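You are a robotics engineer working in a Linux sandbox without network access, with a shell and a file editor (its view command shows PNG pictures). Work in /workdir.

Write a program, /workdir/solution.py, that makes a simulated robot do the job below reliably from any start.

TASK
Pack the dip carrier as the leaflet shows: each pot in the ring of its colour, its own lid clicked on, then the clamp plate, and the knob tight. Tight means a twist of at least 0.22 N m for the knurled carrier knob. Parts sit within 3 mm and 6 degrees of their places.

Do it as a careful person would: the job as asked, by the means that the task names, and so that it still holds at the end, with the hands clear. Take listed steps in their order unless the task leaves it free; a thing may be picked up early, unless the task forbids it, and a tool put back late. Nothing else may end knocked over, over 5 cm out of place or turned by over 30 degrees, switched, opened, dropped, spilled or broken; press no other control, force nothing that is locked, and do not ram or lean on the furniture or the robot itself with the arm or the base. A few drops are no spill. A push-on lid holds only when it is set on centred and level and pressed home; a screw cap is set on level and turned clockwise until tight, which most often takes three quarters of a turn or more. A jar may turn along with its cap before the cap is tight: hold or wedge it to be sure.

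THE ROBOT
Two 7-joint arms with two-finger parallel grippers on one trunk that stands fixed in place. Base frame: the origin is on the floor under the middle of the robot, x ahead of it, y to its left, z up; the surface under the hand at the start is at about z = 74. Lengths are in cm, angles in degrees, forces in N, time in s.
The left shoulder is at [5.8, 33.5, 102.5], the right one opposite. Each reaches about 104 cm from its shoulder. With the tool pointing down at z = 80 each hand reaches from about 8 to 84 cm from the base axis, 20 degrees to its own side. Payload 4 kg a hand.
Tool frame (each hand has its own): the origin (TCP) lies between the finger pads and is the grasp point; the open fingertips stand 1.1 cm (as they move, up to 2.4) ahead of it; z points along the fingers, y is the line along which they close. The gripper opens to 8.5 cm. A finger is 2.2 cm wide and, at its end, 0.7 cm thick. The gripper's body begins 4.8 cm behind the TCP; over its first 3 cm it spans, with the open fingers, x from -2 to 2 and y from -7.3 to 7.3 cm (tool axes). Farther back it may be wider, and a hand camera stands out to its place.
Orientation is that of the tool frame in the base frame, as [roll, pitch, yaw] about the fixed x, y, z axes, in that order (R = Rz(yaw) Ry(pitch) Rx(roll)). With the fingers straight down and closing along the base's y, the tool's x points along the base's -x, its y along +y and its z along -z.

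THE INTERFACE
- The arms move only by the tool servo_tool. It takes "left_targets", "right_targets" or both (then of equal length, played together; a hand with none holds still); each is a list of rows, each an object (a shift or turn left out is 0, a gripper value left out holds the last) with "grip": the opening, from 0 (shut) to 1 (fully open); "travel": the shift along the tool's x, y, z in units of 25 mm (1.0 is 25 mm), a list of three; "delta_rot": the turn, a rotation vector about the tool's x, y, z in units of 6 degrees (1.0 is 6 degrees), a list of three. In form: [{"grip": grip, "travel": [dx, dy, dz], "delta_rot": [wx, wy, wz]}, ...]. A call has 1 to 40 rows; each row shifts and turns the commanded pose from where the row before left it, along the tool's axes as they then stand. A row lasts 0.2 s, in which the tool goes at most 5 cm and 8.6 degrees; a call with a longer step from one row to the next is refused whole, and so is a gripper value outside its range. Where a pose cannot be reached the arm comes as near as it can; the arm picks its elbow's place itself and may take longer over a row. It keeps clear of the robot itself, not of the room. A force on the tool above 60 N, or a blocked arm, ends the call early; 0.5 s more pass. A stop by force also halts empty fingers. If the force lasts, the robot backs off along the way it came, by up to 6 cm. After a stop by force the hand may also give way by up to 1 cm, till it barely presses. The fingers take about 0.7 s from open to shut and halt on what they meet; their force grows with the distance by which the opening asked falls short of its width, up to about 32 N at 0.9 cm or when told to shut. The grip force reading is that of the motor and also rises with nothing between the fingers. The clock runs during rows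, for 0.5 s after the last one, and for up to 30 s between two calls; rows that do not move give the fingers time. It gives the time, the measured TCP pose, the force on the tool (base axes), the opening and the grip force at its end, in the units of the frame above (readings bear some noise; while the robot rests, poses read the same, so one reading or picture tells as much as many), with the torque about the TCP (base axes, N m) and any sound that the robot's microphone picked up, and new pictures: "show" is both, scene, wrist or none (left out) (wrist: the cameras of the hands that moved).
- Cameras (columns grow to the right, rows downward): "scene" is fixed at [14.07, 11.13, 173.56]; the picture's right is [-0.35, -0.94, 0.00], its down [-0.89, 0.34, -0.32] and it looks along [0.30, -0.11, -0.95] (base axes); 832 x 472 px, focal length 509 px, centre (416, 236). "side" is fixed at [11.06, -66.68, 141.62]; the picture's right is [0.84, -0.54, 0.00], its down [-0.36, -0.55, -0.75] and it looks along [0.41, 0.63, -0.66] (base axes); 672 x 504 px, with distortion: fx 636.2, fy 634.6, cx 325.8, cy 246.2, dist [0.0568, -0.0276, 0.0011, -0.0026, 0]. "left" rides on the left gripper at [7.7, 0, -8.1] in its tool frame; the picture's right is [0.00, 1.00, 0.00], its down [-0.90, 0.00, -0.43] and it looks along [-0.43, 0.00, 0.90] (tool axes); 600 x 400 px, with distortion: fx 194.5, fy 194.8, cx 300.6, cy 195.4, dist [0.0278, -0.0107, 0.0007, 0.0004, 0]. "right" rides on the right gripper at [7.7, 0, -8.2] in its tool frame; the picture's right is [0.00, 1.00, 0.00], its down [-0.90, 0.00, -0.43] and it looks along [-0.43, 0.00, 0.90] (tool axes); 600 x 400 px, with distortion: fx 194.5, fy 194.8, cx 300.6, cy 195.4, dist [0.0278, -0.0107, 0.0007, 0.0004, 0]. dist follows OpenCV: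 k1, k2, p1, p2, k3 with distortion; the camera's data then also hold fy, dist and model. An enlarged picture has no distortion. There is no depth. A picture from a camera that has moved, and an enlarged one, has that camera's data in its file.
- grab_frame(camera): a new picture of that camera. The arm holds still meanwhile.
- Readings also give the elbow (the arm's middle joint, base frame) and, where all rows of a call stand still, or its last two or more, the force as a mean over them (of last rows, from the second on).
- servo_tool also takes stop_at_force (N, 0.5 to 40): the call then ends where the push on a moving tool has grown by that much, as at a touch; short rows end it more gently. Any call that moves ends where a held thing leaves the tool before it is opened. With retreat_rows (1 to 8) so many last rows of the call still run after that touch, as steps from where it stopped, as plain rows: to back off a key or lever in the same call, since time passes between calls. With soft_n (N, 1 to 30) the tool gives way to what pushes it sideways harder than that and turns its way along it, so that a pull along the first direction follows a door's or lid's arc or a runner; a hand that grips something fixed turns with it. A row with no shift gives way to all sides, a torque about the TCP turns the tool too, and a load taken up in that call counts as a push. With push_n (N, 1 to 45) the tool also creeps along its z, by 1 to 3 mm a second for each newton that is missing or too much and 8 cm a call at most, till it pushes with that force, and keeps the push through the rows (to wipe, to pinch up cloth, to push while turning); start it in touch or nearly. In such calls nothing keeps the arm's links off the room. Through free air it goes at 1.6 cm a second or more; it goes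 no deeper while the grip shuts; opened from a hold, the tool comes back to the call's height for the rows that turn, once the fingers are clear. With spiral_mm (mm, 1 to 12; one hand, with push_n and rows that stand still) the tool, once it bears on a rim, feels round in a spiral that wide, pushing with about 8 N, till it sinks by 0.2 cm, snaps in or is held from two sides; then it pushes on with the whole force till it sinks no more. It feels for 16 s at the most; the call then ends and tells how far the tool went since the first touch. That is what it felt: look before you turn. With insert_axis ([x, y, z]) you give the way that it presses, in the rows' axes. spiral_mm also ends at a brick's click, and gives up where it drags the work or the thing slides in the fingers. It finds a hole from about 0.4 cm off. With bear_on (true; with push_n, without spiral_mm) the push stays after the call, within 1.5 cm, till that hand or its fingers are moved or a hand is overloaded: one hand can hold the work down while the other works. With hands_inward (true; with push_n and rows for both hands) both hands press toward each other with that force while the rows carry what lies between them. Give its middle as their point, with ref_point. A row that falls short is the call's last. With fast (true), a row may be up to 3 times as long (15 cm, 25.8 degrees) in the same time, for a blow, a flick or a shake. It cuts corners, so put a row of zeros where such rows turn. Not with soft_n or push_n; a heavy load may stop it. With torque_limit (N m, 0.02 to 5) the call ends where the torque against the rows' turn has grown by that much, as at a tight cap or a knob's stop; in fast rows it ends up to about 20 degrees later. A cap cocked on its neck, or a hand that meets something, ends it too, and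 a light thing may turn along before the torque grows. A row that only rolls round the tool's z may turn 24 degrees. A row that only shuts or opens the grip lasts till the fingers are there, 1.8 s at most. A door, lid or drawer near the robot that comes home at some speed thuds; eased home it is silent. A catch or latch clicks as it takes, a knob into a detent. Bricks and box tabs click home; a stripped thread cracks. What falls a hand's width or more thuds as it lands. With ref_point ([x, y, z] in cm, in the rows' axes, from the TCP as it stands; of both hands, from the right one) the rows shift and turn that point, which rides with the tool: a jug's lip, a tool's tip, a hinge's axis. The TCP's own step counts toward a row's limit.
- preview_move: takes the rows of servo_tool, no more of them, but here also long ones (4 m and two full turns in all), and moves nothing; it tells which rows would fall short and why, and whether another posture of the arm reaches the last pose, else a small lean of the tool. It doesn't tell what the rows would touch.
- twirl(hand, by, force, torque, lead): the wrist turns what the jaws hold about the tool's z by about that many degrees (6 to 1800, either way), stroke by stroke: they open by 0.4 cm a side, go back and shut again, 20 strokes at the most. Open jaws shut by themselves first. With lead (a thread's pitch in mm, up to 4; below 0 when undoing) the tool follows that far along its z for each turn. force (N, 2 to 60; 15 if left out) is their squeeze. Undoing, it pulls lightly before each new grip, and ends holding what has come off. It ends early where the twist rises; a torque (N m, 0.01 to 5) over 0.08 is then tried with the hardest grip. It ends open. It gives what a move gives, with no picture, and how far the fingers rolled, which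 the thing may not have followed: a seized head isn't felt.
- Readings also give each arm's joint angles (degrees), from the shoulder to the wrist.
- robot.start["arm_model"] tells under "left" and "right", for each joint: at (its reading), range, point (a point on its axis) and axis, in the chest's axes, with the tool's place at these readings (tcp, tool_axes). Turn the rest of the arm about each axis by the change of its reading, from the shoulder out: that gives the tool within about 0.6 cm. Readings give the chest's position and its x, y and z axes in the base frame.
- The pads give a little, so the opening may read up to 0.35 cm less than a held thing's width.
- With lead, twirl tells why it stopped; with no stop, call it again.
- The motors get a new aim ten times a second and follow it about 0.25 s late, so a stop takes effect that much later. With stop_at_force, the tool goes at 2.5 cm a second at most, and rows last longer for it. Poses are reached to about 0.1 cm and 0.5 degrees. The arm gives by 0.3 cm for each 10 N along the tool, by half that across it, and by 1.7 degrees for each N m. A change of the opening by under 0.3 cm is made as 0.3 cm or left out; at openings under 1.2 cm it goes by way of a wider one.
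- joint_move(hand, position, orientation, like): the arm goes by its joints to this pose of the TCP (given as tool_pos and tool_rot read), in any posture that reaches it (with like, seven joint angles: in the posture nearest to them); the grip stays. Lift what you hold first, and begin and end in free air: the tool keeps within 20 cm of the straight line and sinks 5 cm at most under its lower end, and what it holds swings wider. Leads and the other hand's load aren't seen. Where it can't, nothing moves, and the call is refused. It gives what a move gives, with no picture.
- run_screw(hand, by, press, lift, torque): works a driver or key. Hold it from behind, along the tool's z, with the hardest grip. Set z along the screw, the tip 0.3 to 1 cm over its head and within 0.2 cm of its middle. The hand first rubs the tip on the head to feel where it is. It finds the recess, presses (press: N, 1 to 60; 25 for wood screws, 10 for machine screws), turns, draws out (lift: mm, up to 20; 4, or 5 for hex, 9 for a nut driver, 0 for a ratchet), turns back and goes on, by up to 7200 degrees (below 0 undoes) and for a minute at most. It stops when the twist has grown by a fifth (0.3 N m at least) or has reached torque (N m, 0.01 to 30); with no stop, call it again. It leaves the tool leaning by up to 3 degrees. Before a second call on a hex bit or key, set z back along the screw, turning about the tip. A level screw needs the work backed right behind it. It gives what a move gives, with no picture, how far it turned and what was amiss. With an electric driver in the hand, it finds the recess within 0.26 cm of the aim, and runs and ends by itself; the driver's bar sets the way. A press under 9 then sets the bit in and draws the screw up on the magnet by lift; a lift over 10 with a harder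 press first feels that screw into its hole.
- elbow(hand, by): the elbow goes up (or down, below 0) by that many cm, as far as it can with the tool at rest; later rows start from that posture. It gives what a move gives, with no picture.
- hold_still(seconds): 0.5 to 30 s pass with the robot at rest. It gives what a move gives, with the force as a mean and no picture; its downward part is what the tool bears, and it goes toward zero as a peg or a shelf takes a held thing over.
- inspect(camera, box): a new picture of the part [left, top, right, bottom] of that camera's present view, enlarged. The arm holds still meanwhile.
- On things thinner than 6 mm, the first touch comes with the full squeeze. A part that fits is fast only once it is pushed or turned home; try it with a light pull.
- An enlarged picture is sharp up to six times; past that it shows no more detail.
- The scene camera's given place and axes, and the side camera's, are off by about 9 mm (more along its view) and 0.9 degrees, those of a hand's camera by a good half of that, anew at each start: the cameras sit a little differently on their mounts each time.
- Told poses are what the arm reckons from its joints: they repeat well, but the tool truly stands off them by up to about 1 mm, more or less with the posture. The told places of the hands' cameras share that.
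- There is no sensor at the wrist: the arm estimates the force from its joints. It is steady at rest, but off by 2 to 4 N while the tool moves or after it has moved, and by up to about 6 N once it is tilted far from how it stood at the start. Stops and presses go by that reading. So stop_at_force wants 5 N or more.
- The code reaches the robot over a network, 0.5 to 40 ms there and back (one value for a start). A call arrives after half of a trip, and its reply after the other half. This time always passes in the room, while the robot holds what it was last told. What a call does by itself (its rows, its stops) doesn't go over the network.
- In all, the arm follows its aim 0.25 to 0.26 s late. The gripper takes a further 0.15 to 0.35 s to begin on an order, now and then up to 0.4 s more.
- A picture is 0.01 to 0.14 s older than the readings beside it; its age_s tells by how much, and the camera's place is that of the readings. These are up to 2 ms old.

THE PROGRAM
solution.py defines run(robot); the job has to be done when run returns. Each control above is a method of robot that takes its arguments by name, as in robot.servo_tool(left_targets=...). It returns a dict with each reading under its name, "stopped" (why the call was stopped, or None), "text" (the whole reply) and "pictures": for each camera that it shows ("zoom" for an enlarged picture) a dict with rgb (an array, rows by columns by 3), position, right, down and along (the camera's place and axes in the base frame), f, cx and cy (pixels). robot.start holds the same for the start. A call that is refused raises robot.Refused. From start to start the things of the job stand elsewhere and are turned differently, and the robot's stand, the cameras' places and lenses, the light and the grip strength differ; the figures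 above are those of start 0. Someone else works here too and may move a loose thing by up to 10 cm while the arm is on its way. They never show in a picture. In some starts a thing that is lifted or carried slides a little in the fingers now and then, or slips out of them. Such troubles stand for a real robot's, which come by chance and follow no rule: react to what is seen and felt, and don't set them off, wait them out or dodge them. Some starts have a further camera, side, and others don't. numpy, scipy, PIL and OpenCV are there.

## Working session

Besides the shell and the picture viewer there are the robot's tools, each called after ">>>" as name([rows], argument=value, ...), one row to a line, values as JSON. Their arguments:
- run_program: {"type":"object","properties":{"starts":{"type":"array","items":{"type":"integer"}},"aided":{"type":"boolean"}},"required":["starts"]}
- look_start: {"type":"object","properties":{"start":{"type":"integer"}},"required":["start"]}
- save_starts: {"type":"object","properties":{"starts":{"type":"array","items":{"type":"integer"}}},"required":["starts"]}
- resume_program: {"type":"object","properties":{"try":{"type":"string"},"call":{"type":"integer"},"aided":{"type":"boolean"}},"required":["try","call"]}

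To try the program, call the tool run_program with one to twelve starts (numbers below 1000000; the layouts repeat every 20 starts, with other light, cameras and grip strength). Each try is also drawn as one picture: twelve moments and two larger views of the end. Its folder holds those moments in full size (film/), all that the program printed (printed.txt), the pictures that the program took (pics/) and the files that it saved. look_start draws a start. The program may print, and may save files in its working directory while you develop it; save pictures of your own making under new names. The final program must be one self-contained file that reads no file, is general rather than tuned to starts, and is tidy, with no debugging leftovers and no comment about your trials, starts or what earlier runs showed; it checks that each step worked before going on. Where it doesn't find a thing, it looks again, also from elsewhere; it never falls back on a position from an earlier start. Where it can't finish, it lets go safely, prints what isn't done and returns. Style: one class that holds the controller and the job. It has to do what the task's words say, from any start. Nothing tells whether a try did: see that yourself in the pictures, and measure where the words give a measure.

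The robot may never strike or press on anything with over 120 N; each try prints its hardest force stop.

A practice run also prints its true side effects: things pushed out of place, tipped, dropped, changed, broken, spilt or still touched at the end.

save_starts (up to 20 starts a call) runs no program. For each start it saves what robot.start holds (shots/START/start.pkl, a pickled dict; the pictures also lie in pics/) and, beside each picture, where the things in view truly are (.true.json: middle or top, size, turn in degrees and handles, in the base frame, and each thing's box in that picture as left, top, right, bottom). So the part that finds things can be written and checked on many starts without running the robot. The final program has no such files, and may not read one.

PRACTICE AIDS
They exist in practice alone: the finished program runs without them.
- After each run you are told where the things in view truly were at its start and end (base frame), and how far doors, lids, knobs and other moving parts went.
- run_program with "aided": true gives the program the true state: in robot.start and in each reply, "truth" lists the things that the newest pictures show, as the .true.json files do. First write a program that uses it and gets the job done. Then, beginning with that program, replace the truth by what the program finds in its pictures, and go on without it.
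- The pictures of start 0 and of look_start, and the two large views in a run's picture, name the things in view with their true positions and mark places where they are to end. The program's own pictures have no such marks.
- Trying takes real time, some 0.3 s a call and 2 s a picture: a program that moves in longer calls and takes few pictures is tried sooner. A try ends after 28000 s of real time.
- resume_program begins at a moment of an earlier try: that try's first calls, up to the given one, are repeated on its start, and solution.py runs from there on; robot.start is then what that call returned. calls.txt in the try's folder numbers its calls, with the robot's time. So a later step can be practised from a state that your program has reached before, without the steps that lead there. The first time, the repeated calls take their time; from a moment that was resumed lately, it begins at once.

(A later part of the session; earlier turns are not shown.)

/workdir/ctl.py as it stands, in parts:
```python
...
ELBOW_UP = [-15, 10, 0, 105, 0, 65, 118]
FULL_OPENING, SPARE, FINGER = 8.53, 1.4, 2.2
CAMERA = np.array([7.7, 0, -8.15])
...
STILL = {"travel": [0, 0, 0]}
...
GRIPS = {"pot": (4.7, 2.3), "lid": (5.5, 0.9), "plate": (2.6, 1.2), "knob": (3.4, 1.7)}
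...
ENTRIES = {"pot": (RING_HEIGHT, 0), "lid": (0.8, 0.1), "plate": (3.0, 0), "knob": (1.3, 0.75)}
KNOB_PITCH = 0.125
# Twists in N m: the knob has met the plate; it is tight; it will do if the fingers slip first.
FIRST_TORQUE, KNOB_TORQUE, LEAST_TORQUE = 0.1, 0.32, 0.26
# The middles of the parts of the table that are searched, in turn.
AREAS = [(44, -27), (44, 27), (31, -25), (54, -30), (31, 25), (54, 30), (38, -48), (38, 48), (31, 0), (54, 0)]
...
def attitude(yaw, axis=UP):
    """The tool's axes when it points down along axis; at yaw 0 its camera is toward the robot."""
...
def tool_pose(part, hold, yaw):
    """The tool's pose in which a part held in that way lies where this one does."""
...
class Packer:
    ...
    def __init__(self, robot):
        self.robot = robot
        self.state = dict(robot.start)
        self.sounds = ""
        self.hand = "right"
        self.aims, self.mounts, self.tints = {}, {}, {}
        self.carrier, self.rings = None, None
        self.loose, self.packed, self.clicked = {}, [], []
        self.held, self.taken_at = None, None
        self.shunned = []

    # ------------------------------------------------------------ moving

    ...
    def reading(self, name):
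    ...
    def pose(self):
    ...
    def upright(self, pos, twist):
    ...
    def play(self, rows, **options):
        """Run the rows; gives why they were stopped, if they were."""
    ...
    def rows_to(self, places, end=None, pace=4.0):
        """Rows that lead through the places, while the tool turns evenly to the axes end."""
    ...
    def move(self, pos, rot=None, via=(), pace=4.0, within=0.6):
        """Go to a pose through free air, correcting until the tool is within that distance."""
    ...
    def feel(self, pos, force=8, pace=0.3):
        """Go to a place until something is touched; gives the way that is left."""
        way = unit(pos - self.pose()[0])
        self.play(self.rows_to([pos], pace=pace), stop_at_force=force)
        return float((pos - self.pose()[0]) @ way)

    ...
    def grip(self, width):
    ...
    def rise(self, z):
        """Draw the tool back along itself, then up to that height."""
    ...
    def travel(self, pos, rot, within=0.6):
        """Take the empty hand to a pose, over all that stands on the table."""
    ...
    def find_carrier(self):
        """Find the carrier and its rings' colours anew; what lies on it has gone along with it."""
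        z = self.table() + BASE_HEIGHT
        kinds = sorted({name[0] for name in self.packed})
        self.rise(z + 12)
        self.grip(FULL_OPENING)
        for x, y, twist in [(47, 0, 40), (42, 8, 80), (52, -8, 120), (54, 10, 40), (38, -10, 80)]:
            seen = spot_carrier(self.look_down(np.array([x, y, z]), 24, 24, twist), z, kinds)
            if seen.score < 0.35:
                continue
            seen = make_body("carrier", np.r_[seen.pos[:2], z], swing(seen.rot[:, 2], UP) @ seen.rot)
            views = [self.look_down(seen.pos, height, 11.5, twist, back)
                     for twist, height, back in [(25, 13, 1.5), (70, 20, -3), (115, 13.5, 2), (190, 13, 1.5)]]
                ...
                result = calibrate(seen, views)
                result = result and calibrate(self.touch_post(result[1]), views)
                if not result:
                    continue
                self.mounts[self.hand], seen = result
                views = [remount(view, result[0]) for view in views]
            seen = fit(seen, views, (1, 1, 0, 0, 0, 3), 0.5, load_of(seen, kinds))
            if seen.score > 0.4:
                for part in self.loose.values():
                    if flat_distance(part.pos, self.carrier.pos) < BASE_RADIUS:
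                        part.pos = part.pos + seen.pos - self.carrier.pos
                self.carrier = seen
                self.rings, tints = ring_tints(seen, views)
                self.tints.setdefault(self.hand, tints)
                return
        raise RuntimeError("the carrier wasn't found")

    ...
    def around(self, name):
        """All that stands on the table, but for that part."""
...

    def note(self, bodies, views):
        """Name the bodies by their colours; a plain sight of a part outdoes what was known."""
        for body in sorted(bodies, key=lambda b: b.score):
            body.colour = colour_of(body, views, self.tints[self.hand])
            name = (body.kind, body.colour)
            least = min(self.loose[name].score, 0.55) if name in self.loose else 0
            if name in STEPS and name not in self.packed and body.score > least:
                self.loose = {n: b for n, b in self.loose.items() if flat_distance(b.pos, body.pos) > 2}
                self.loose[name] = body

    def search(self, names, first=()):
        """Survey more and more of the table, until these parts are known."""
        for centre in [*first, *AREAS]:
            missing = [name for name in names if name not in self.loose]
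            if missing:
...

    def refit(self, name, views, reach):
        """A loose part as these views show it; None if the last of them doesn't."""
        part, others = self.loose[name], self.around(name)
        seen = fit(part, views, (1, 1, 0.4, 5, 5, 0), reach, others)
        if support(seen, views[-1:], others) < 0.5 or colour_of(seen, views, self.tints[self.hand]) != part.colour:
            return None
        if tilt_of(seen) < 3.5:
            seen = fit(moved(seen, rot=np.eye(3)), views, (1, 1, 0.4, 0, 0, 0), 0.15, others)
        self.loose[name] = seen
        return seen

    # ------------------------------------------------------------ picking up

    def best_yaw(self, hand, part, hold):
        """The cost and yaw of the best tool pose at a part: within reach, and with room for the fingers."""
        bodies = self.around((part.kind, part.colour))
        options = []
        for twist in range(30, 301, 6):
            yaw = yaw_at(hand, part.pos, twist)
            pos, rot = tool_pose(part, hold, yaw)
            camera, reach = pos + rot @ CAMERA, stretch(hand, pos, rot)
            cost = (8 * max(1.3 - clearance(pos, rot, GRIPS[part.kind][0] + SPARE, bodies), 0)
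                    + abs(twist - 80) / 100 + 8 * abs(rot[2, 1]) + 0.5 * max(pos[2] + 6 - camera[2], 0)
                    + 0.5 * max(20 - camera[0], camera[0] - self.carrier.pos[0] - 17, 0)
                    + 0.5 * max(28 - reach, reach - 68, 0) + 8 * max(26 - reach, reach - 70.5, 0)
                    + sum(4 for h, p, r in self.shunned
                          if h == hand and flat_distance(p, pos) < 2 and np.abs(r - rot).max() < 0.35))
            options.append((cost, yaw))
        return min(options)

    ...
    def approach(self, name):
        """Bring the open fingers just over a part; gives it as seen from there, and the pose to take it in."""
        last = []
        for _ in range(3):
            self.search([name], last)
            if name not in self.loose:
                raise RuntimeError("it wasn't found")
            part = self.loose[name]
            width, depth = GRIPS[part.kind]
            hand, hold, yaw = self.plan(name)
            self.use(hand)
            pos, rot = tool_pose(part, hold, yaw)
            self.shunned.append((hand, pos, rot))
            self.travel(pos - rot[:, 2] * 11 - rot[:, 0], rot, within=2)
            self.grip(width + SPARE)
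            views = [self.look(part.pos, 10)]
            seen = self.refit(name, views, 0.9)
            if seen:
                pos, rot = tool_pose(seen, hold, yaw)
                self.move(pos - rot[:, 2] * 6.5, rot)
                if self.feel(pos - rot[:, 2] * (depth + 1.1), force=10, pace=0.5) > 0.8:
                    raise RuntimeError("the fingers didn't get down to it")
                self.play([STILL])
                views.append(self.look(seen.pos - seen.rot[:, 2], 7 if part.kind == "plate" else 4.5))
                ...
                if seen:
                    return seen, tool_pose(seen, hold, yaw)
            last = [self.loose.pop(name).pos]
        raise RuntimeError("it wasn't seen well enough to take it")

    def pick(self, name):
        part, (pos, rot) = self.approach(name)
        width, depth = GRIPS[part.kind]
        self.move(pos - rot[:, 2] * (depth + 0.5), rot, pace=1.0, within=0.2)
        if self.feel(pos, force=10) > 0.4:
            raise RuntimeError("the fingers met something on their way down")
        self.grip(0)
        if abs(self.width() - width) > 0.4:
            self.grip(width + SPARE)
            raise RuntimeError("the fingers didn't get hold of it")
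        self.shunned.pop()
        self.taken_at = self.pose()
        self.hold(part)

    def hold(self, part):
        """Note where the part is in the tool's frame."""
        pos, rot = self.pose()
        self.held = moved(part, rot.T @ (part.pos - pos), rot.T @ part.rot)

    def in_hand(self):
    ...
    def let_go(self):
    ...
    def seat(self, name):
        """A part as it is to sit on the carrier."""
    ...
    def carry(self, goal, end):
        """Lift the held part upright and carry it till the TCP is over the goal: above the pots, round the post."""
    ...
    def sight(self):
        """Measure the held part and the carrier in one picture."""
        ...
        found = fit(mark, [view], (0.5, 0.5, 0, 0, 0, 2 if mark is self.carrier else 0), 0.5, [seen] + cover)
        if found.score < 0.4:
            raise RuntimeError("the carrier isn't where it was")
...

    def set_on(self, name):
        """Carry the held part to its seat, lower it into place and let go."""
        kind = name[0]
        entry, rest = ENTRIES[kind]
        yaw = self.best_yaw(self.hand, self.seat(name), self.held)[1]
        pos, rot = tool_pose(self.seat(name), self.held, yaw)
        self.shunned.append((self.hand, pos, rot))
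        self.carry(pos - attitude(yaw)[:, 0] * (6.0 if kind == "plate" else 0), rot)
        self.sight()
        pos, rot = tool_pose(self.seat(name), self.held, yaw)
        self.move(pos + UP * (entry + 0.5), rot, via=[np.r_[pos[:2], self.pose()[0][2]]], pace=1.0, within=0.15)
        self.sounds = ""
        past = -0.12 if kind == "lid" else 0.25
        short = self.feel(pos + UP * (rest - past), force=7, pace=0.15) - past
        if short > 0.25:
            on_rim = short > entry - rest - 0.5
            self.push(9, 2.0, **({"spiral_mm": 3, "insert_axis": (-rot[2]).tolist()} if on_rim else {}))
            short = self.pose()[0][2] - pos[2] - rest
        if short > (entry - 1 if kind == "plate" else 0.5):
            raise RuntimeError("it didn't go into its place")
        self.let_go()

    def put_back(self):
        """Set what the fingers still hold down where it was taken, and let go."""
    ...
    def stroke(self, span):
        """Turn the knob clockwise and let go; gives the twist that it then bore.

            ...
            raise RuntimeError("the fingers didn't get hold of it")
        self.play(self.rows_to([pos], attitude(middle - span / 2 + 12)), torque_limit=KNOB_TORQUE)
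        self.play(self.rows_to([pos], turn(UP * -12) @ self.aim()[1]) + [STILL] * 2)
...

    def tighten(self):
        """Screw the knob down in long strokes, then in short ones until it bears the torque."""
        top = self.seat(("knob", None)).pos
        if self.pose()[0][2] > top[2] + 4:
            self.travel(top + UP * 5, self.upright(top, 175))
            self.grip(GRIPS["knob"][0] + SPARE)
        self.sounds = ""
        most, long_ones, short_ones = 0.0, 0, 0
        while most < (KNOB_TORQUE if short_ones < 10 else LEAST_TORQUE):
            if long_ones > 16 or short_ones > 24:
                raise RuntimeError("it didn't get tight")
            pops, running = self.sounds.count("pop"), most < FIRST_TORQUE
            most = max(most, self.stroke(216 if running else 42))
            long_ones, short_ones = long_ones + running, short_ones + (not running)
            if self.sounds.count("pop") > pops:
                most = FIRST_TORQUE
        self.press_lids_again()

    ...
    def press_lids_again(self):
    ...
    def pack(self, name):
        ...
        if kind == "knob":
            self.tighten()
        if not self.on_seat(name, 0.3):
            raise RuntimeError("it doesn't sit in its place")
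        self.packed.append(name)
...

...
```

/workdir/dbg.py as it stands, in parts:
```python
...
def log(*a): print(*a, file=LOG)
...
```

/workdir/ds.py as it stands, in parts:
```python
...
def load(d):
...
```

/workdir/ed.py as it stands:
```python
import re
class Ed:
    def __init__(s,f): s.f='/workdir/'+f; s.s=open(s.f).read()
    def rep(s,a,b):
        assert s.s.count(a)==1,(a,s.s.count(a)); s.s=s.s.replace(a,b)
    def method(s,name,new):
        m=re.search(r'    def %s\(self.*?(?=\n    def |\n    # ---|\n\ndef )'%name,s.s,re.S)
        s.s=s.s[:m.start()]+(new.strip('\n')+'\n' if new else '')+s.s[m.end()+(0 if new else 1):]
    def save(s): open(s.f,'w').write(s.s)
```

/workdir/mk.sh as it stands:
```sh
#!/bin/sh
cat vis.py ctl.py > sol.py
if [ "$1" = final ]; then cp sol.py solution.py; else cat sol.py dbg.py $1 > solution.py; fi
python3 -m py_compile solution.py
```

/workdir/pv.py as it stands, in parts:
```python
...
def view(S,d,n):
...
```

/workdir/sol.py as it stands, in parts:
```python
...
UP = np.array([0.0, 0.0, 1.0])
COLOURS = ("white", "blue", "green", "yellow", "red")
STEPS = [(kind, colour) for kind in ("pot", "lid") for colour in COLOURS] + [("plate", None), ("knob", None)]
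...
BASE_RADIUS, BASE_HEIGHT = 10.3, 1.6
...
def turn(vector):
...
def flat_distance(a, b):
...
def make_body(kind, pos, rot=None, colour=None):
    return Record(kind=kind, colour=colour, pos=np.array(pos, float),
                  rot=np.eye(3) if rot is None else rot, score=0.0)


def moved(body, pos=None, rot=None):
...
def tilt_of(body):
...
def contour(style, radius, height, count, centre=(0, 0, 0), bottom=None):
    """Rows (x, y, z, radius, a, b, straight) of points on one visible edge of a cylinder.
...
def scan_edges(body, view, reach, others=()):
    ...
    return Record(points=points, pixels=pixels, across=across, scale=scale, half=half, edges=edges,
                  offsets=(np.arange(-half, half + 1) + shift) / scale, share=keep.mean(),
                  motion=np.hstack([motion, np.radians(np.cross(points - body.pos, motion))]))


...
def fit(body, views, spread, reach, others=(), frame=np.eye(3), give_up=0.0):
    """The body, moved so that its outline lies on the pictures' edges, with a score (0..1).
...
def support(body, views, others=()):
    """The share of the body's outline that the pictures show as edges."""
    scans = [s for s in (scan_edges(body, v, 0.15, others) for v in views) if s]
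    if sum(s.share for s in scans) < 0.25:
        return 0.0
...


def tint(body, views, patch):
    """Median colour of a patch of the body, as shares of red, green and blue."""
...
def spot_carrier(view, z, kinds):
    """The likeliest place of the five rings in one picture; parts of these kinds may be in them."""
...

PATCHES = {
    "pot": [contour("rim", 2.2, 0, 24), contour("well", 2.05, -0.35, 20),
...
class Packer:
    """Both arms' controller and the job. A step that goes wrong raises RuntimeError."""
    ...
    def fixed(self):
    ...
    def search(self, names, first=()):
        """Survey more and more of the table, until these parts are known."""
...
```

```bash
cd /workdir && grep -h -B1 "'push_n': 9" runs/015*/log.txt runs/016*/log.txt | sed -e 's/ J \[[^]]*\]//' -e 's/stopped in row \([0-9]*\) ([a-z]* hand): the force.*/STOP\1/' | cut -c1-170 | grep -v '^--' | head -40; echo; grep -h "'stop_at_force': 7" runs/016*/log.txt | sed -e 's/.* w \([0-9.]*\) J [^]]*\]/\1/' -e 's/stopped in row.*/STOP/' | sort | awk '{printf "%s | ", $0} NR%4==0 {print ""}' | tr -s ' '
```

```text
    #338 servo r n9 {'stop_at_force': 7}  t 528.7 [52.28, 1.28, 86.04] [-179.8, -0.1, 136.7] F [0.5, 0.3, 0.5] Mz 0.01 w 3.4 j7 72.1 ez 126.29 [-0.03  0.12  0.7 ] STOP9
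    #339 servo r n10 {'push_n': 9, 'spiral_mm': 3}  t 534.7 [52.5, 1.07, 85.45] [-179.6, -0.3, 136.1] F [-0.3, -0.4, 0.3] Mz 0.14 w 3.4 j7 72.2 ez 126.0  stopped in row 1
    #319 servo r n26 {'stop_at_force': 7}  t 487.0 [51.65, 1.38, 84.18] [179.9, -0.1, 137.4] F [1.0, -1.0, -0.4] Mz 0.12 w 2.55 j7 81.5 ez 129.42 [ 0.07 -0.    1.58] STOP
    #320 servo r n10 {'push_n': 9}  t 489.5 [51.65, 1.39, 83.5] [179.9, -0.1, 137.4] F [0.3, 0.5, -2.0] Mz 0.09 w 2.55 j7 81.3 ez 129.2   
    #177 servo r n8 {'stop_at_force': 7}  t 278.8 [46.51, 6.78, 81.46] [-179.9, -0.2, 99.7] F [0.3, -0.2, -0.5] Mz -0.03 w 5.47 j7 42.5 ez 129.81 [-0.02 -0.03  0.33] STOP
    #178 servo r n10 {'push_n': 9, 'spiral_mm': 3}  t 296.1 [46.59, 6.94, 80.98] [-179.8, -0.2, 99.5] F [-5.3, -4.7, 7.1] Mz 0.07 w 5.47 j7 42.3 ez 129.4   {'the right to
    #303 servo r n26 {'stop_at_force': 7}  t 469.8 [45.5, 1.11, 84.03] [179.8, 0.2, 136.1] F [1.4, -1.0, 3.9] Mz 0.1 w 2.6 j7 71.2 ez 131.79 [0.04 0.05 1.64] STOP19
    #304 servo r n10 {'push_n': 9}  t 472.3 [45.5, 1.12, 84.03] [179.8, 0.3, 136.1] F [0.2, -2.0, 8.9] Mz 0.11 w 2.6 j7 71.2 ez 131.79   
    #219 servo l n8 {'stop_at_force': 7}  t 350.4 [47.28, -7.08, 81.43] [179.4, -7.3, -99.1] F [0.2, -1.8, 0.6] Mz 0.02 w 5.47 [ 0.07 -0.03  0.3 ]  
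    #220 servo l n10 {'push_n': 9, 'spiral_mm': 3, 'insert_axis': [-0.1256799994337321, -0.008010320892639299, 0.9920384934575543]}  t 367.3 [47.2, -7.21, 81.06] [179.5, 
    #296 servo r n26 {'stop_at_force': 7}  t 489.1 [41.5, -4.0, 84.25] [-180.0, 0.0, 142.2] F [-0.9, 0.8, 0.8] Mz 0.01 w 2.59 [ 0.03 -0.07  1.72] STOP19
    #297 servo r n10 {'push_n': 9}  t 491.6 [41.5, -3.99, 84.25] [-180.0, 0.0, 142.3] F [-2.2, -0.9, 8.8] Mz 0.03 w 2.59   
    #335 servo r n26 {'stop_at_force': 7}  t 530.4 [54.03, 5.71, 84.19] [179.9, 0.0, 141.1] F [-1.4, -0.5, 1.7] Mz -0.27 w 2.6 [-0.1   0.02  1.68] STOP19
    #336 servo r n10 {'push_n': 9}  t 532.9 [54.03, 5.72, 84.18] [179.8, 0.1, 141.1] F [-3.4, -2.3, 8.8] Mz -0.29 w 2.6   
    #427 servo r n26 {'stop_at_force': 7}  t 675.7 [42.63, 1.09, 84.21] [179.9, 0.3, 145.1] F [-1.1, -1.2, 2.6] Mz 0.06 w 2.6 [-0.1   0.01  1.67] STOP18
    #428 servo r n10 {'push_n': 9}  t 678.3 [42.63, 1.1, 84.21] [179.8, 0.4, 145.1] F [-2.1, -2.4, 7.9] Mz 0.05 w 2.6   
    #379 servo r n26 {'stop_at_force': 7}  t 594.3 [45.9, -3.49, 84.1] [-180.0, 0.0, 121.1] F [0.5, 1.5, 0.7] Mz 0.06 w 2.55 [0.06 0.05 1.75] STOP17
    #380 servo r n10 {'push_n': 9}  t 596.8 [45.9, -3.49, 84.1] [179.9, 0.0, 121.1] F [-0.5, 1.5, 7.8] Mz 0.05 w 2.55   
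    #299 servo r n26 {'stop_at_force': 7}  t 482.3 [46.95, -3.83, 84.17] [179.7, -0.1, 143.6] F [-0.2, -0.8, 1.7] Mz 0.14 w 2.6 [-0.07  0.08  1.77] STOP17
    #300 servo r n10 {'push_n': 9}  t 484.9 [46.95, -3.82, 84.17] [179.7, 0.1, 143.6] F [-1.9, -2.1, 8.7] Mz 0.13 w 2.6   

2.55 [0.06 0.05 1.75] STOP | 2.56 [-0. -0. 0.25] | 2.59 [ 0.03 -0.07 1.72] STOP | 2.6 [-0.07 0.08 1.77] STOP | 
2.6 [-0.1 0.01 1.67] STOP | 2.6 [-0.1 0.02 1.68] STOP | 3.36 [-0.02 -0.02 0.3 ] | 3.36 [0.03 0.05 0.23] | 
4.64 [ 0.07 -0.06 0.21] | 4.64 [-0.02 0.06 0.33] | 4.65 [0.03 0.02 0.32] STOP | 4.67 [ 0.02 -0.03 0.33] | 
4.67 [ 0.03 -0.01 0.25] STOP | 4.67 [ 0.03 -0.03 0.28] | 4.67 [-0.03 -0.01 0.23] | 4.67 [-0.04 -0.01 0.37] | 
4.67 [0.08 0.06 0.26] | 4.68 [ 0.01 -0.07 0.26] | 4.68 [ 0.02 -0.01 0.26] STOP | 4.68 [ 0.04 -0.01 0.27] STOP | 
4.68 [ 0.05 -0.04 0.2 ] | 4.68 [ 0.05 -0.04 0.23] STOP | 4.68 [ 0.07 -0.06 0.21] | 4.68 [ 0.1 -0.01 0.29] | 
4.68 [-0. 0.01 0.25] STOP | 4.68 [-0. -0. 0.25] | 4.68 [-0.01 0.01 0.28] | 4.68 [-0.02 -0.01 0.27] | 
4.68 [0.04 0.03 0.24] | 4.68 [0.06 0.04 0.23] | 4.69 [ 0.01 -0.05 0.23] | 4.69 [ 0.05 -0.01 0.37] | 
4.69 [-0.07 0.03 0.37] STOP | 4.69 [-0.08 -0.01 0.22] | 4.69 [0.04 0.02 0.3 ] | 4.69 [0.05 0.01 0.42] STOP | 
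4.69 [0.06 0.08 0.23] | 4.69 [0.07 0. 0.27] STOP | 4.69 [0.1 0.02 0.22] | 5.42 [-0.02 0.05 0.01] | 
5.42 [-0.04 0.07 -0.05] | 5.43 [ 0.05 0.04 -0.02] | 5.43 [ 0.05 -0.03 0.09] | 5.44 [-0. 0. 0.02] | 
5.44 [-0.01 -0.03 -0.1 ] | 5.44 [-0.05 0.09 -0.08] | 5.44 [-0.08 -0.01 -0.02] | 5.45 [ 0. 0. -0.02] | 
5.47 [ 0.07 -0.03 0.3 ] | 5.47 [-0.06 0.1 -0.08] | 5.47 [-0.07 0.01 0.03] | 5.47 [0.04 0. 0.05] | 
5.47 [0.06 0. 0.06] | 5.48 [ 0.01 -0.01 -0.07] | 5.48 [ 0.01 -0.07 0.01] | 5.48 [ 0.02 0.02 -0.03] | 
5.48 [ 0.05 -0.02 -0.03] | 5.48 [ 0.06 0.02 -0.05] | 5.48 [-0. -0.06 0.03] | 5.48 [-0.02 0.04 -0.08] | 
5.48 [-0.03 0.05 -0.03] | 5.48 [-0.04 0.01 -0.06] | 5.48 [-0.04 0.03 -0.02] | 5.48 [-0.04 -0. -0.08] | 
5.48 [-0.04 -0.01 -0.09] | 5.48 [0.04 0.04 0.04] | 5.49 [ 0.04 0.08 -0.05] | 5.49 [-0.04 0.07 -0.02] | 
5.49 [0.05 0. 0.01] | 
```

```bash
cd /workdir && cp ctl.py ctl_v2.py && cp vis.py vis_v2.py && cat > p1.py <<'EOF'
from ed import Ed
v=Ed('vis.py')
v.rep('''    return Record(kind=kind, colour=colour, pos=np.array(pos, float),
                  rot=np.eye(3) if rot is None else rot, score=0.0)''','''    return Record(kind=kind, colour=colour, pos=np.array(pos, float),
                  rot=np.eye(3) if rot is None else rot, score=0.0, misses={colour: 0.0})''')
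i=v.s.index('PATCHES = {')
v.s=v.s[:i]+'''# Where pots and lids show their colour.
PATCHES = {"pot": contour("rim", 2.2, 0, 24), "lid": np.vstack([contour("rim", r, 0, 24) for r in (1.2, 2.2)])}


def colour_misses(body, views, tints):
    """For each ring colour, how much worse it suits a part than the best; glare pales a hue."""
    def hue(shares):
        balanced = shares / tints[0]
        return balanced @ np.exp(2j * np.pi * np.arange(3) / 3) / balanced.sum()

    if body.kind not in PATCHES:
        return {None: 0.0}
    seen = tint(body, views, PATCHES[body.kind])
    if not seen.any():
        return {}
    misses = np.array([np.abs(hue(seen) - hue(t) * np.linspace(0.62, 1.8, 20)).min() for t in tints])
    return dict(zip(COLOURS, misses - misses.min()))
'''
v.save()

c=Ed('ctl.py')
c.rep('FULL_OPENING, SPARE, FINGER = 8.53, 1.4, 2.2','FULL_OPENING, SPARE, FINGER = 8.53, 1.2, 2.2')
c.rep('''# Twists in N m: the knob has met the plate; it is tight; it will do if the fingers slip first.
FIRST_TORQUE, KNOB_TORQUE, LEAST_TORQUE = 0.1, 0.32, 0.26
''','''# Twists in N m: the knob has met the plate; it is safely tight; a stroke ends.
FIRST_TORQUE, TIGHT_TORQUE, STOP_TORQUE = 0.1, 0.28, 0.32
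''')
c.rep('''        self.shunned = []

    # ---''','''        self.shunned, self.blocked = [], []

    # ---''')
c.rep('''        self.play(self.rows_to([pos], pace=pace), stop_at_force=force)''','''        self.play(self.rows_to([pos], pace=pace) + [STILL], stop_at_force=force)''')
c.rep('''        kinds = sorted({name[0] for name in self.packed})
        self.rise(z + 12)''','''        riders = [part for part in self.loose.values() if flat_distance(part.pos, self.carrier.pos) < BASE_RADIUS]
        kinds = sorted({name[0] for name in self.packed} | {part.kind for part in riders})
        self.rise(z + 12)''')
c.rep('''                for part in self.loose.values():
                    if flat_distance(part.pos, self.carrier.pos) < BASE_RADIUS:
                        part.pos = part.pos + seen.pos - self.carrier.pos
''','''                for part in riders:
                    part.pos = part.pos + seen.pos - self.carrier.pos
''')
c.method('note','''
    def note(self, bodies, views):
        """Add newly seen parts to those known, and share out the names among them by kind and colour."""
        for body in bodies:
            body.misses = colour_misses(body, views, self.tints[self.hand])
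        known = [part for part in self.loose.values() if all(flat_distance(part.pos, b.pos) > 2 for b in bodies)]
        trusts = [np.clip(part.score, 0.3, 0.55) for part in known] + [body.score for body in bodies]
        parts, names = known + bodies, [name for name in STEPS if name not in self.packed]
        gains = np.array([[max(trust - 6 * part.misses.get(colour, 1), 0) * (part.kind == kind)
                           for part, trust in zip(parts, trusts)] for kind, colour in names])
        self.loose = {names[i]: parts[j] for i, j in zip(*linear_sum_assignment(-gains)) if gains[i, j] > 0}
        for name, part in self.loose.items():
            part.colour = name[1]
''')
c.method('refit','''
    def refit(self, name, views, reach):
        """A loose part as these views show it; None if the last of them doesn't, or shows another."""
        part, others = self.loose.pop(name), self.around(name)
        seen = fit(part, views, (1, 1, 0.4, 5, 5, 0), reach, others)
        if support(seen, views[-1:], others) < 0.43:
            return None
        if tilt_of(seen) < 3.5:
            seen = fit(moved(seen, rot=np.eye(3)), views, (1, 1, 0.4, 0, 0, 0), 0.15, others)
        self.note([seen], views)
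        return seen if self.loose.get(name) is seen else None
''')
c.rep('''            last = [self.loose.pop(name).pos]
''','''            last = [part.pos]
''')
c.rep('''                          if h == hand and flat_distance(p, pos) < 2 and np.abs(r - rot).max() < 0.35))''','''                          if h == hand and flat_distance(p, pos) < 2 and np.abs(r - rot).max() < 0.35)
                    + sum(5 * (line @ rot[:, 1]) ** 4 for p, line in self.blocked if flat_distance(p, pos) < 2))''')
c.method('pick','''
    def pick(self, name):
        """Take a part; where a finger lands on something beside it, try again from other sides."""
        for _ in range(4):
            part, (pos, rot) = self.approach(name)
            width, depth = GRIPS[part.kind]
            self.move(pos - rot[:, 2] * (depth + 0.5), rot, pace=1.0, within=0.2)
            self.shunned.pop()
            free = self.reading("force")[2]
            if self.feel(pos, force=7) < 0.3:
                self.grip(0)
                if abs(self.width() - width) < 0.4 and self.reading("force")[2] - free < 9:
                    self.taken_at = self.pose()
                    self.hold(part)
                    return
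                self.grip(width + SPARE)
            self.blocked.append((pos, rot[:, 1]))
        raise RuntimeError("the fingers didn't get hold of it")
''')
c.method('set_on','''
    def set_on(self, name):
        """Carry the held part to its seat, lower it into place and let go."""
        kind = name[0]
        entry, rest = ENTRIES[kind]
        yaw = self.best_yaw(self.hand, self.seat(name), self.held)[1]
        pos, rot = tool_pose(self.seat(name), self.held, yaw)
        self.shunned.append((self.hand, pos, rot))
        self.carry(pos - attitude(yaw)[:, 0] * (6.0 if kind == "plate" else 0), rot)
        self.sight()
        pos, rot = tool_pose(self.seat(name), self.held, yaw)
        self.move(pos + UP * (entry + 0.5), rot, via=[np.r_[pos[:2], self.pose()[0][2]]], pace=1.0, within=0.12)
        self.sounds = ""
        self.lower(pos + UP * rest, rot, -0.12 if kind == "lid" else 0.25)
        self.let_go()

    def lower(self, pos, rot, past):
        """Feel down to a place, aiming that far past it; where the part stands on an edge, try a little beside."""
        for peck in range(PECKS):
            if self.feel(pos + self.SHIFT - UP * past, force=7, pace=0.15) - past < 0.3:
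                return
        raise RuntimeError("it didn't go into its place")
''')
c.rep('''        for peck in range(PECKS):
            if self.feel(pos + self.SHIFT - UP * past, force=7, pace=0.15) - past < 0.3:
                return
''','''        place = pos
        for count in range(16):
            if self.feel(place - UP * past, force=7, pace=0.15) - past < 0.3:
                return
            place = pos + turn(UP * 137.5 * count) @ [0.055 * np.sqrt(count), 0, 0]
            self.move(np.r_[place[:2], self.pose()[0][2] + 0.4], rot, within=0.07)
''')
c.rep('torque_limit=KNOB_TORQUE','torque_limit=STOP_TORQUE')
c.method('tighten','''
    def tighten(self):
        """Screw the knob down in long strokes, then in short ones until it has twice borne the torque."""
        top = self.seat(("knob", None)).pos
        if self.pose()[0][2] > top[2] + 4:
            self.travel(top + UP * 5, self.upright(top, 175))
            self.grip(GRIPS["knob"][0] + SPARE)
        self.sounds = ""
        twist, firm = 0.0, 0
        for _ in range(36):
            pops = self.sounds.count("pop")
            twist = self.stroke(216 if twist < FIRST_TORQUE and not firm else 42)
            firm = firm + 1 if twist > TIGHT_TORQUE and self.sounds.count("pop") == pops else 0
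            if firm == 2:
                return
        raise RuntimeError("it didn't get tight")
''')
c.rep('''twist < FIRST_TORQUE and not firm else''','''twist < FIRST_TORQUE else''')
c.rep('''            self.tighten()
''','''            self.tighten()
            self.press_lids_again()
''')
c.rep('''            self.shunned = []
            if not any''','''            self.shunned, self.blocked = [], []
            if not any''')
c.save()
EOF
python3 p1.py && ./mk.sh && cat > t7.py <<'EOF'
import sol as S, pv, numpy as np, pickle,glob
np.set_printoptions(precision=2,suppress=True)
d='runs/016_start9'
for n in range(151,160):
    try: v=pv.view(S,d,n)
    except Exception as e: continue
    for kinds in (['lid','pot'],['lid','plate','pot']):
        s=S.spot_carrier(v,75.49,kinds); print(n,kinds,s.pos,round(s.score,2),end=' | ')
    print()
EOF
python3 t7.py; grep -n "STROKE" runs/016_start6/log.txt | awk '{printf "%s:%s ", $3,$4}'; echo; grep -n "STROKE" runs/016_start17/log.txt | awk '{printf "%s:%s ", $3,$4}'
```

```text
151 ['lid', 'pot'] [47.12 -3.94 75.45] 0.31 | 151 ['lid', 'plate', 'pot'] [47.12 -3.94 75.45] 0.0 | 
152 ['lid', 'pot'] [47.13 -3.92 75.49] 0.45 | 152 ['lid', 'plate', 'pot'] [47.13 -3.92 75.48] 0.79 | 
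153 ['lid', 'pot'] [47.09 -3.93 75.47] 0.29 | 153 ['lid', 'plate', 'pot'] [47.09 -3.92 75.47] 0.0 | 
154 ['lid', 'pot'] [47.06 -3.9  75.55] 0.14 | 154 ['lid', 'plate', 'pot'] [47.06 -3.91 75.55] 0.0 | 
155 ['lid', 'pot'] [47.18 -3.96 75.43] 0.4 | 155 ['lid', 'plate', 'pot'] [47.18 -3.96 75.43] 0.56 | 
156 ['lid', 'pot'] [47.11 -3.94 75.48] 0.29 | 156 ['lid', 'plate', 'pot'] [47.11 -3.93 75.48] 0.0 | 
157 ['lid', 'pot'] [47.11 -3.92 75.5 ] 0.45 | 157 ['lid', 'plate', 'pot'] [47.11 -3.92 75.5 ] 0.79 | 
158 ['lid', 'pot'] [47.1  -3.93 75.44] 0.29 | 158 ['lid', 'plate', 'pot'] [47.1  -3.93 75.44] 0.0 | 
159 ['lid', 'pot'] [47.05 -3.92 75.57] 0.13 | 159 ['lid', 'plate', 'pot'] [47.05 -3.92 75.57] 0.0 | 
216:0.15 42:-0.08 42:0.00 42:0.04 42:0.06 42:0.00 42:0.01 42:0.07 42:-0.02 42:0.00 42:0.00 42:0.00 42:0.01 42:-0.02 42:0.01 42:-0.02 42:0.01 42:0.05 42:-0.05 42:0.06 42:-0.02 42:0.04 42:0.05 42:0.02 42:0.04 42:-0.01 216:0.03 216:-0.05 216:0.06 216:-0.04 216:0.20 42:0.40 
216:-0.01 216:0.07 216:0.00 216:-0.04 216:-0.01 216:0.02 216:-0.01 216:-0.02 216:0.04 216:0.10 216:0.34 
```

```bash
cd /workdir && cat > p2.py <<'EOF'
from ed import Ed
v=Ed('vis.py')
v.rep('if sum(s.share for s in scans) < 0.25:','if sum(len(s.points) for s in scans) < 28:')
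v.rep(''' / scale, share=keep.mean(),''',''' / scale,''')
v.save()
EOF
python3 p2.py && ./mk.sh && python3 t7.py && cat > t8.py <<'EOF'
import sol as S, pv, numpy as np, pickle,glob,re
np.set_printoptions(precision=2,suppress=True,linewidth=200)
rng=np.random.default_rng(0)
for run in ('016_start6','016_start17','016_start9'):
    d='runs/'+run; L=open(d+'/log.txt').read().split('\n'); st=None; out=[]
    for i,l in enumerate(L):
        m=re.match(r"> pack \('(\w+)', '?(\w+)'?\) \(after call (\d+)",l)
        if m: st=pickle.load(open(f'{d}/state{m[3]}.pkl','rb')); kind=m[1]
        if l.startswith('> sight'):
            n=int(L[i+1].split()[1]); v=pv.view(S,d,n)
            m=re.search(r'\[([^\]]*)\]',L[i+2]); held=S.make_body(kind,[float(x) for x in m[1].split()])
            m=re.search(r'\[([^\]]*)\]',L[i+3]); 
            if not m or kind=='knob': continue
            p=S.Packer.__new__(S.Packer); p.__dict__.update(st)
            true=np.array([float(x) for x in m[1].split()])
            if 's0.[0-3]' in L[i+3]: continue
            res=[]
            for k in range(14):
                r=[0.6,1,1.5,2.5,4,6,8][k%7]; a=rng.uniform(0,6.3)
                p.carrier=S.moved(st['carrier'],true+r*np.array([np.cos(a),np.sin(a),0]))
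                mark,*cover=p.fixed()
                f=S.fit(mark,[v],(.5,.5,0,0,0,2),.5,[held]+cover)
                res.append((S.flat_distance(f.pos,true),f.score))
            res=np.array(res); w=res[res[:,0]>.15]
            out.append(f'{kind} {w[:,1].max():.2f}@{w[w[:,1].argmax(),0]:.1f}')
    print(run,*out,sep=' | ')
EOF
python3 t8.py
```

```text
151 ['lid', 'pot'] [47.12 -3.94 75.45] 0.31 | 151 ['lid', 'plate', 'pot'] [47.12 -3.94 75.45] 0.76 | 
152 ['lid', 'pot'] [47.13 -3.92 75.49] 0.45 | 152 ['lid', 'plate', 'pot'] [47.13 -3.92 75.48] 0.79 | 
153 ['lid', 'pot'] [47.09 -3.93 75.47] 0.29 | 153 ['lid', 'plate', 'pot'] [47.09 -3.92 75.47] 0.78 | 
154 ['lid', 'pot'] [47.06 -3.9  75.55] 0.14 | 154 ['lid', 'plate', 'pot'] [47.06 -3.91 75.55] 0.26 | 
155 ['lid', 'pot'] [47.18 -3.96 75.43] 0.4 | 155 ['lid', 'plate', 'pot'] [47.18 -3.96 75.43] 0.56 | 
156 ['lid', 'pot'] [47.11 -3.94 75.48] 0.29 | 156 ['lid', 'plate', 'pot'] [47.11 -3.93 75.48] 0.74 | 
157 ['lid', 'pot'] [47.11 -3.92 75.5 ] 0.45 | 157 ['lid', 'plate', 'pot'] [47.11 -3.92 75.5 ] 0.79 | 
158 ['lid', 'pot'] [47.1  -3.93 75.44] 0.29 | 158 ['lid', 'plate', 'pot'] [47.1  -3.93 75.44] 0.79 | 
159 ['lid', 'pot'] [47.05 -3.92 75.57] 0.13 | 159 ['lid', 'plate', 'pot'] [47.05 -3.92 75.57] 0.23 | 
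016_start6 | pot 0.31@8.1 | pot 0.33@8.0 | pot 0.38@7.9 | pot 0.31@8.1 | pot 0.30@0.6 | lid 0.35@0.5 | lid 0.14@2.3 | lid 0.17@8.1 | lid 0.24@8.1 | lid 0.43@0.3 | plate 0.19@7.8
016_start17 | pot 0.11@7.9 | pot 0.30@0.6 | pot 0.26@8.2 | pot 0.12@7.9 | pot 0.17@1.3 | lid 0.22@0.9 | lid 0.13@2.7 | lid 0.27@0.9 | lid 0.23@8.0 | lid 0.28@0.5 | plate 0.26@0.4
016_start9 | pot 0.28@0.7 | pot 0.29@0.7 | pot 0.29@0.6 | pot 0.35@0.5 | pot 0.12@2.1 | lid 0.29@0.5 | lid 0.17@8.0 | lid 0.36@0.5 | lid 0.25@7.8 | lid 0.20@4.5 | plate 0.13@6.1
```

```bash
cd /workdir && python3 - <<'EOF'
from ed import Ed
c=Ed('ctl.py')
c.rep('if found.score < 0.4:','if found.score < 0.45:')
c.save()
EOF
./mk.sh && nproc
```

```text
2
```

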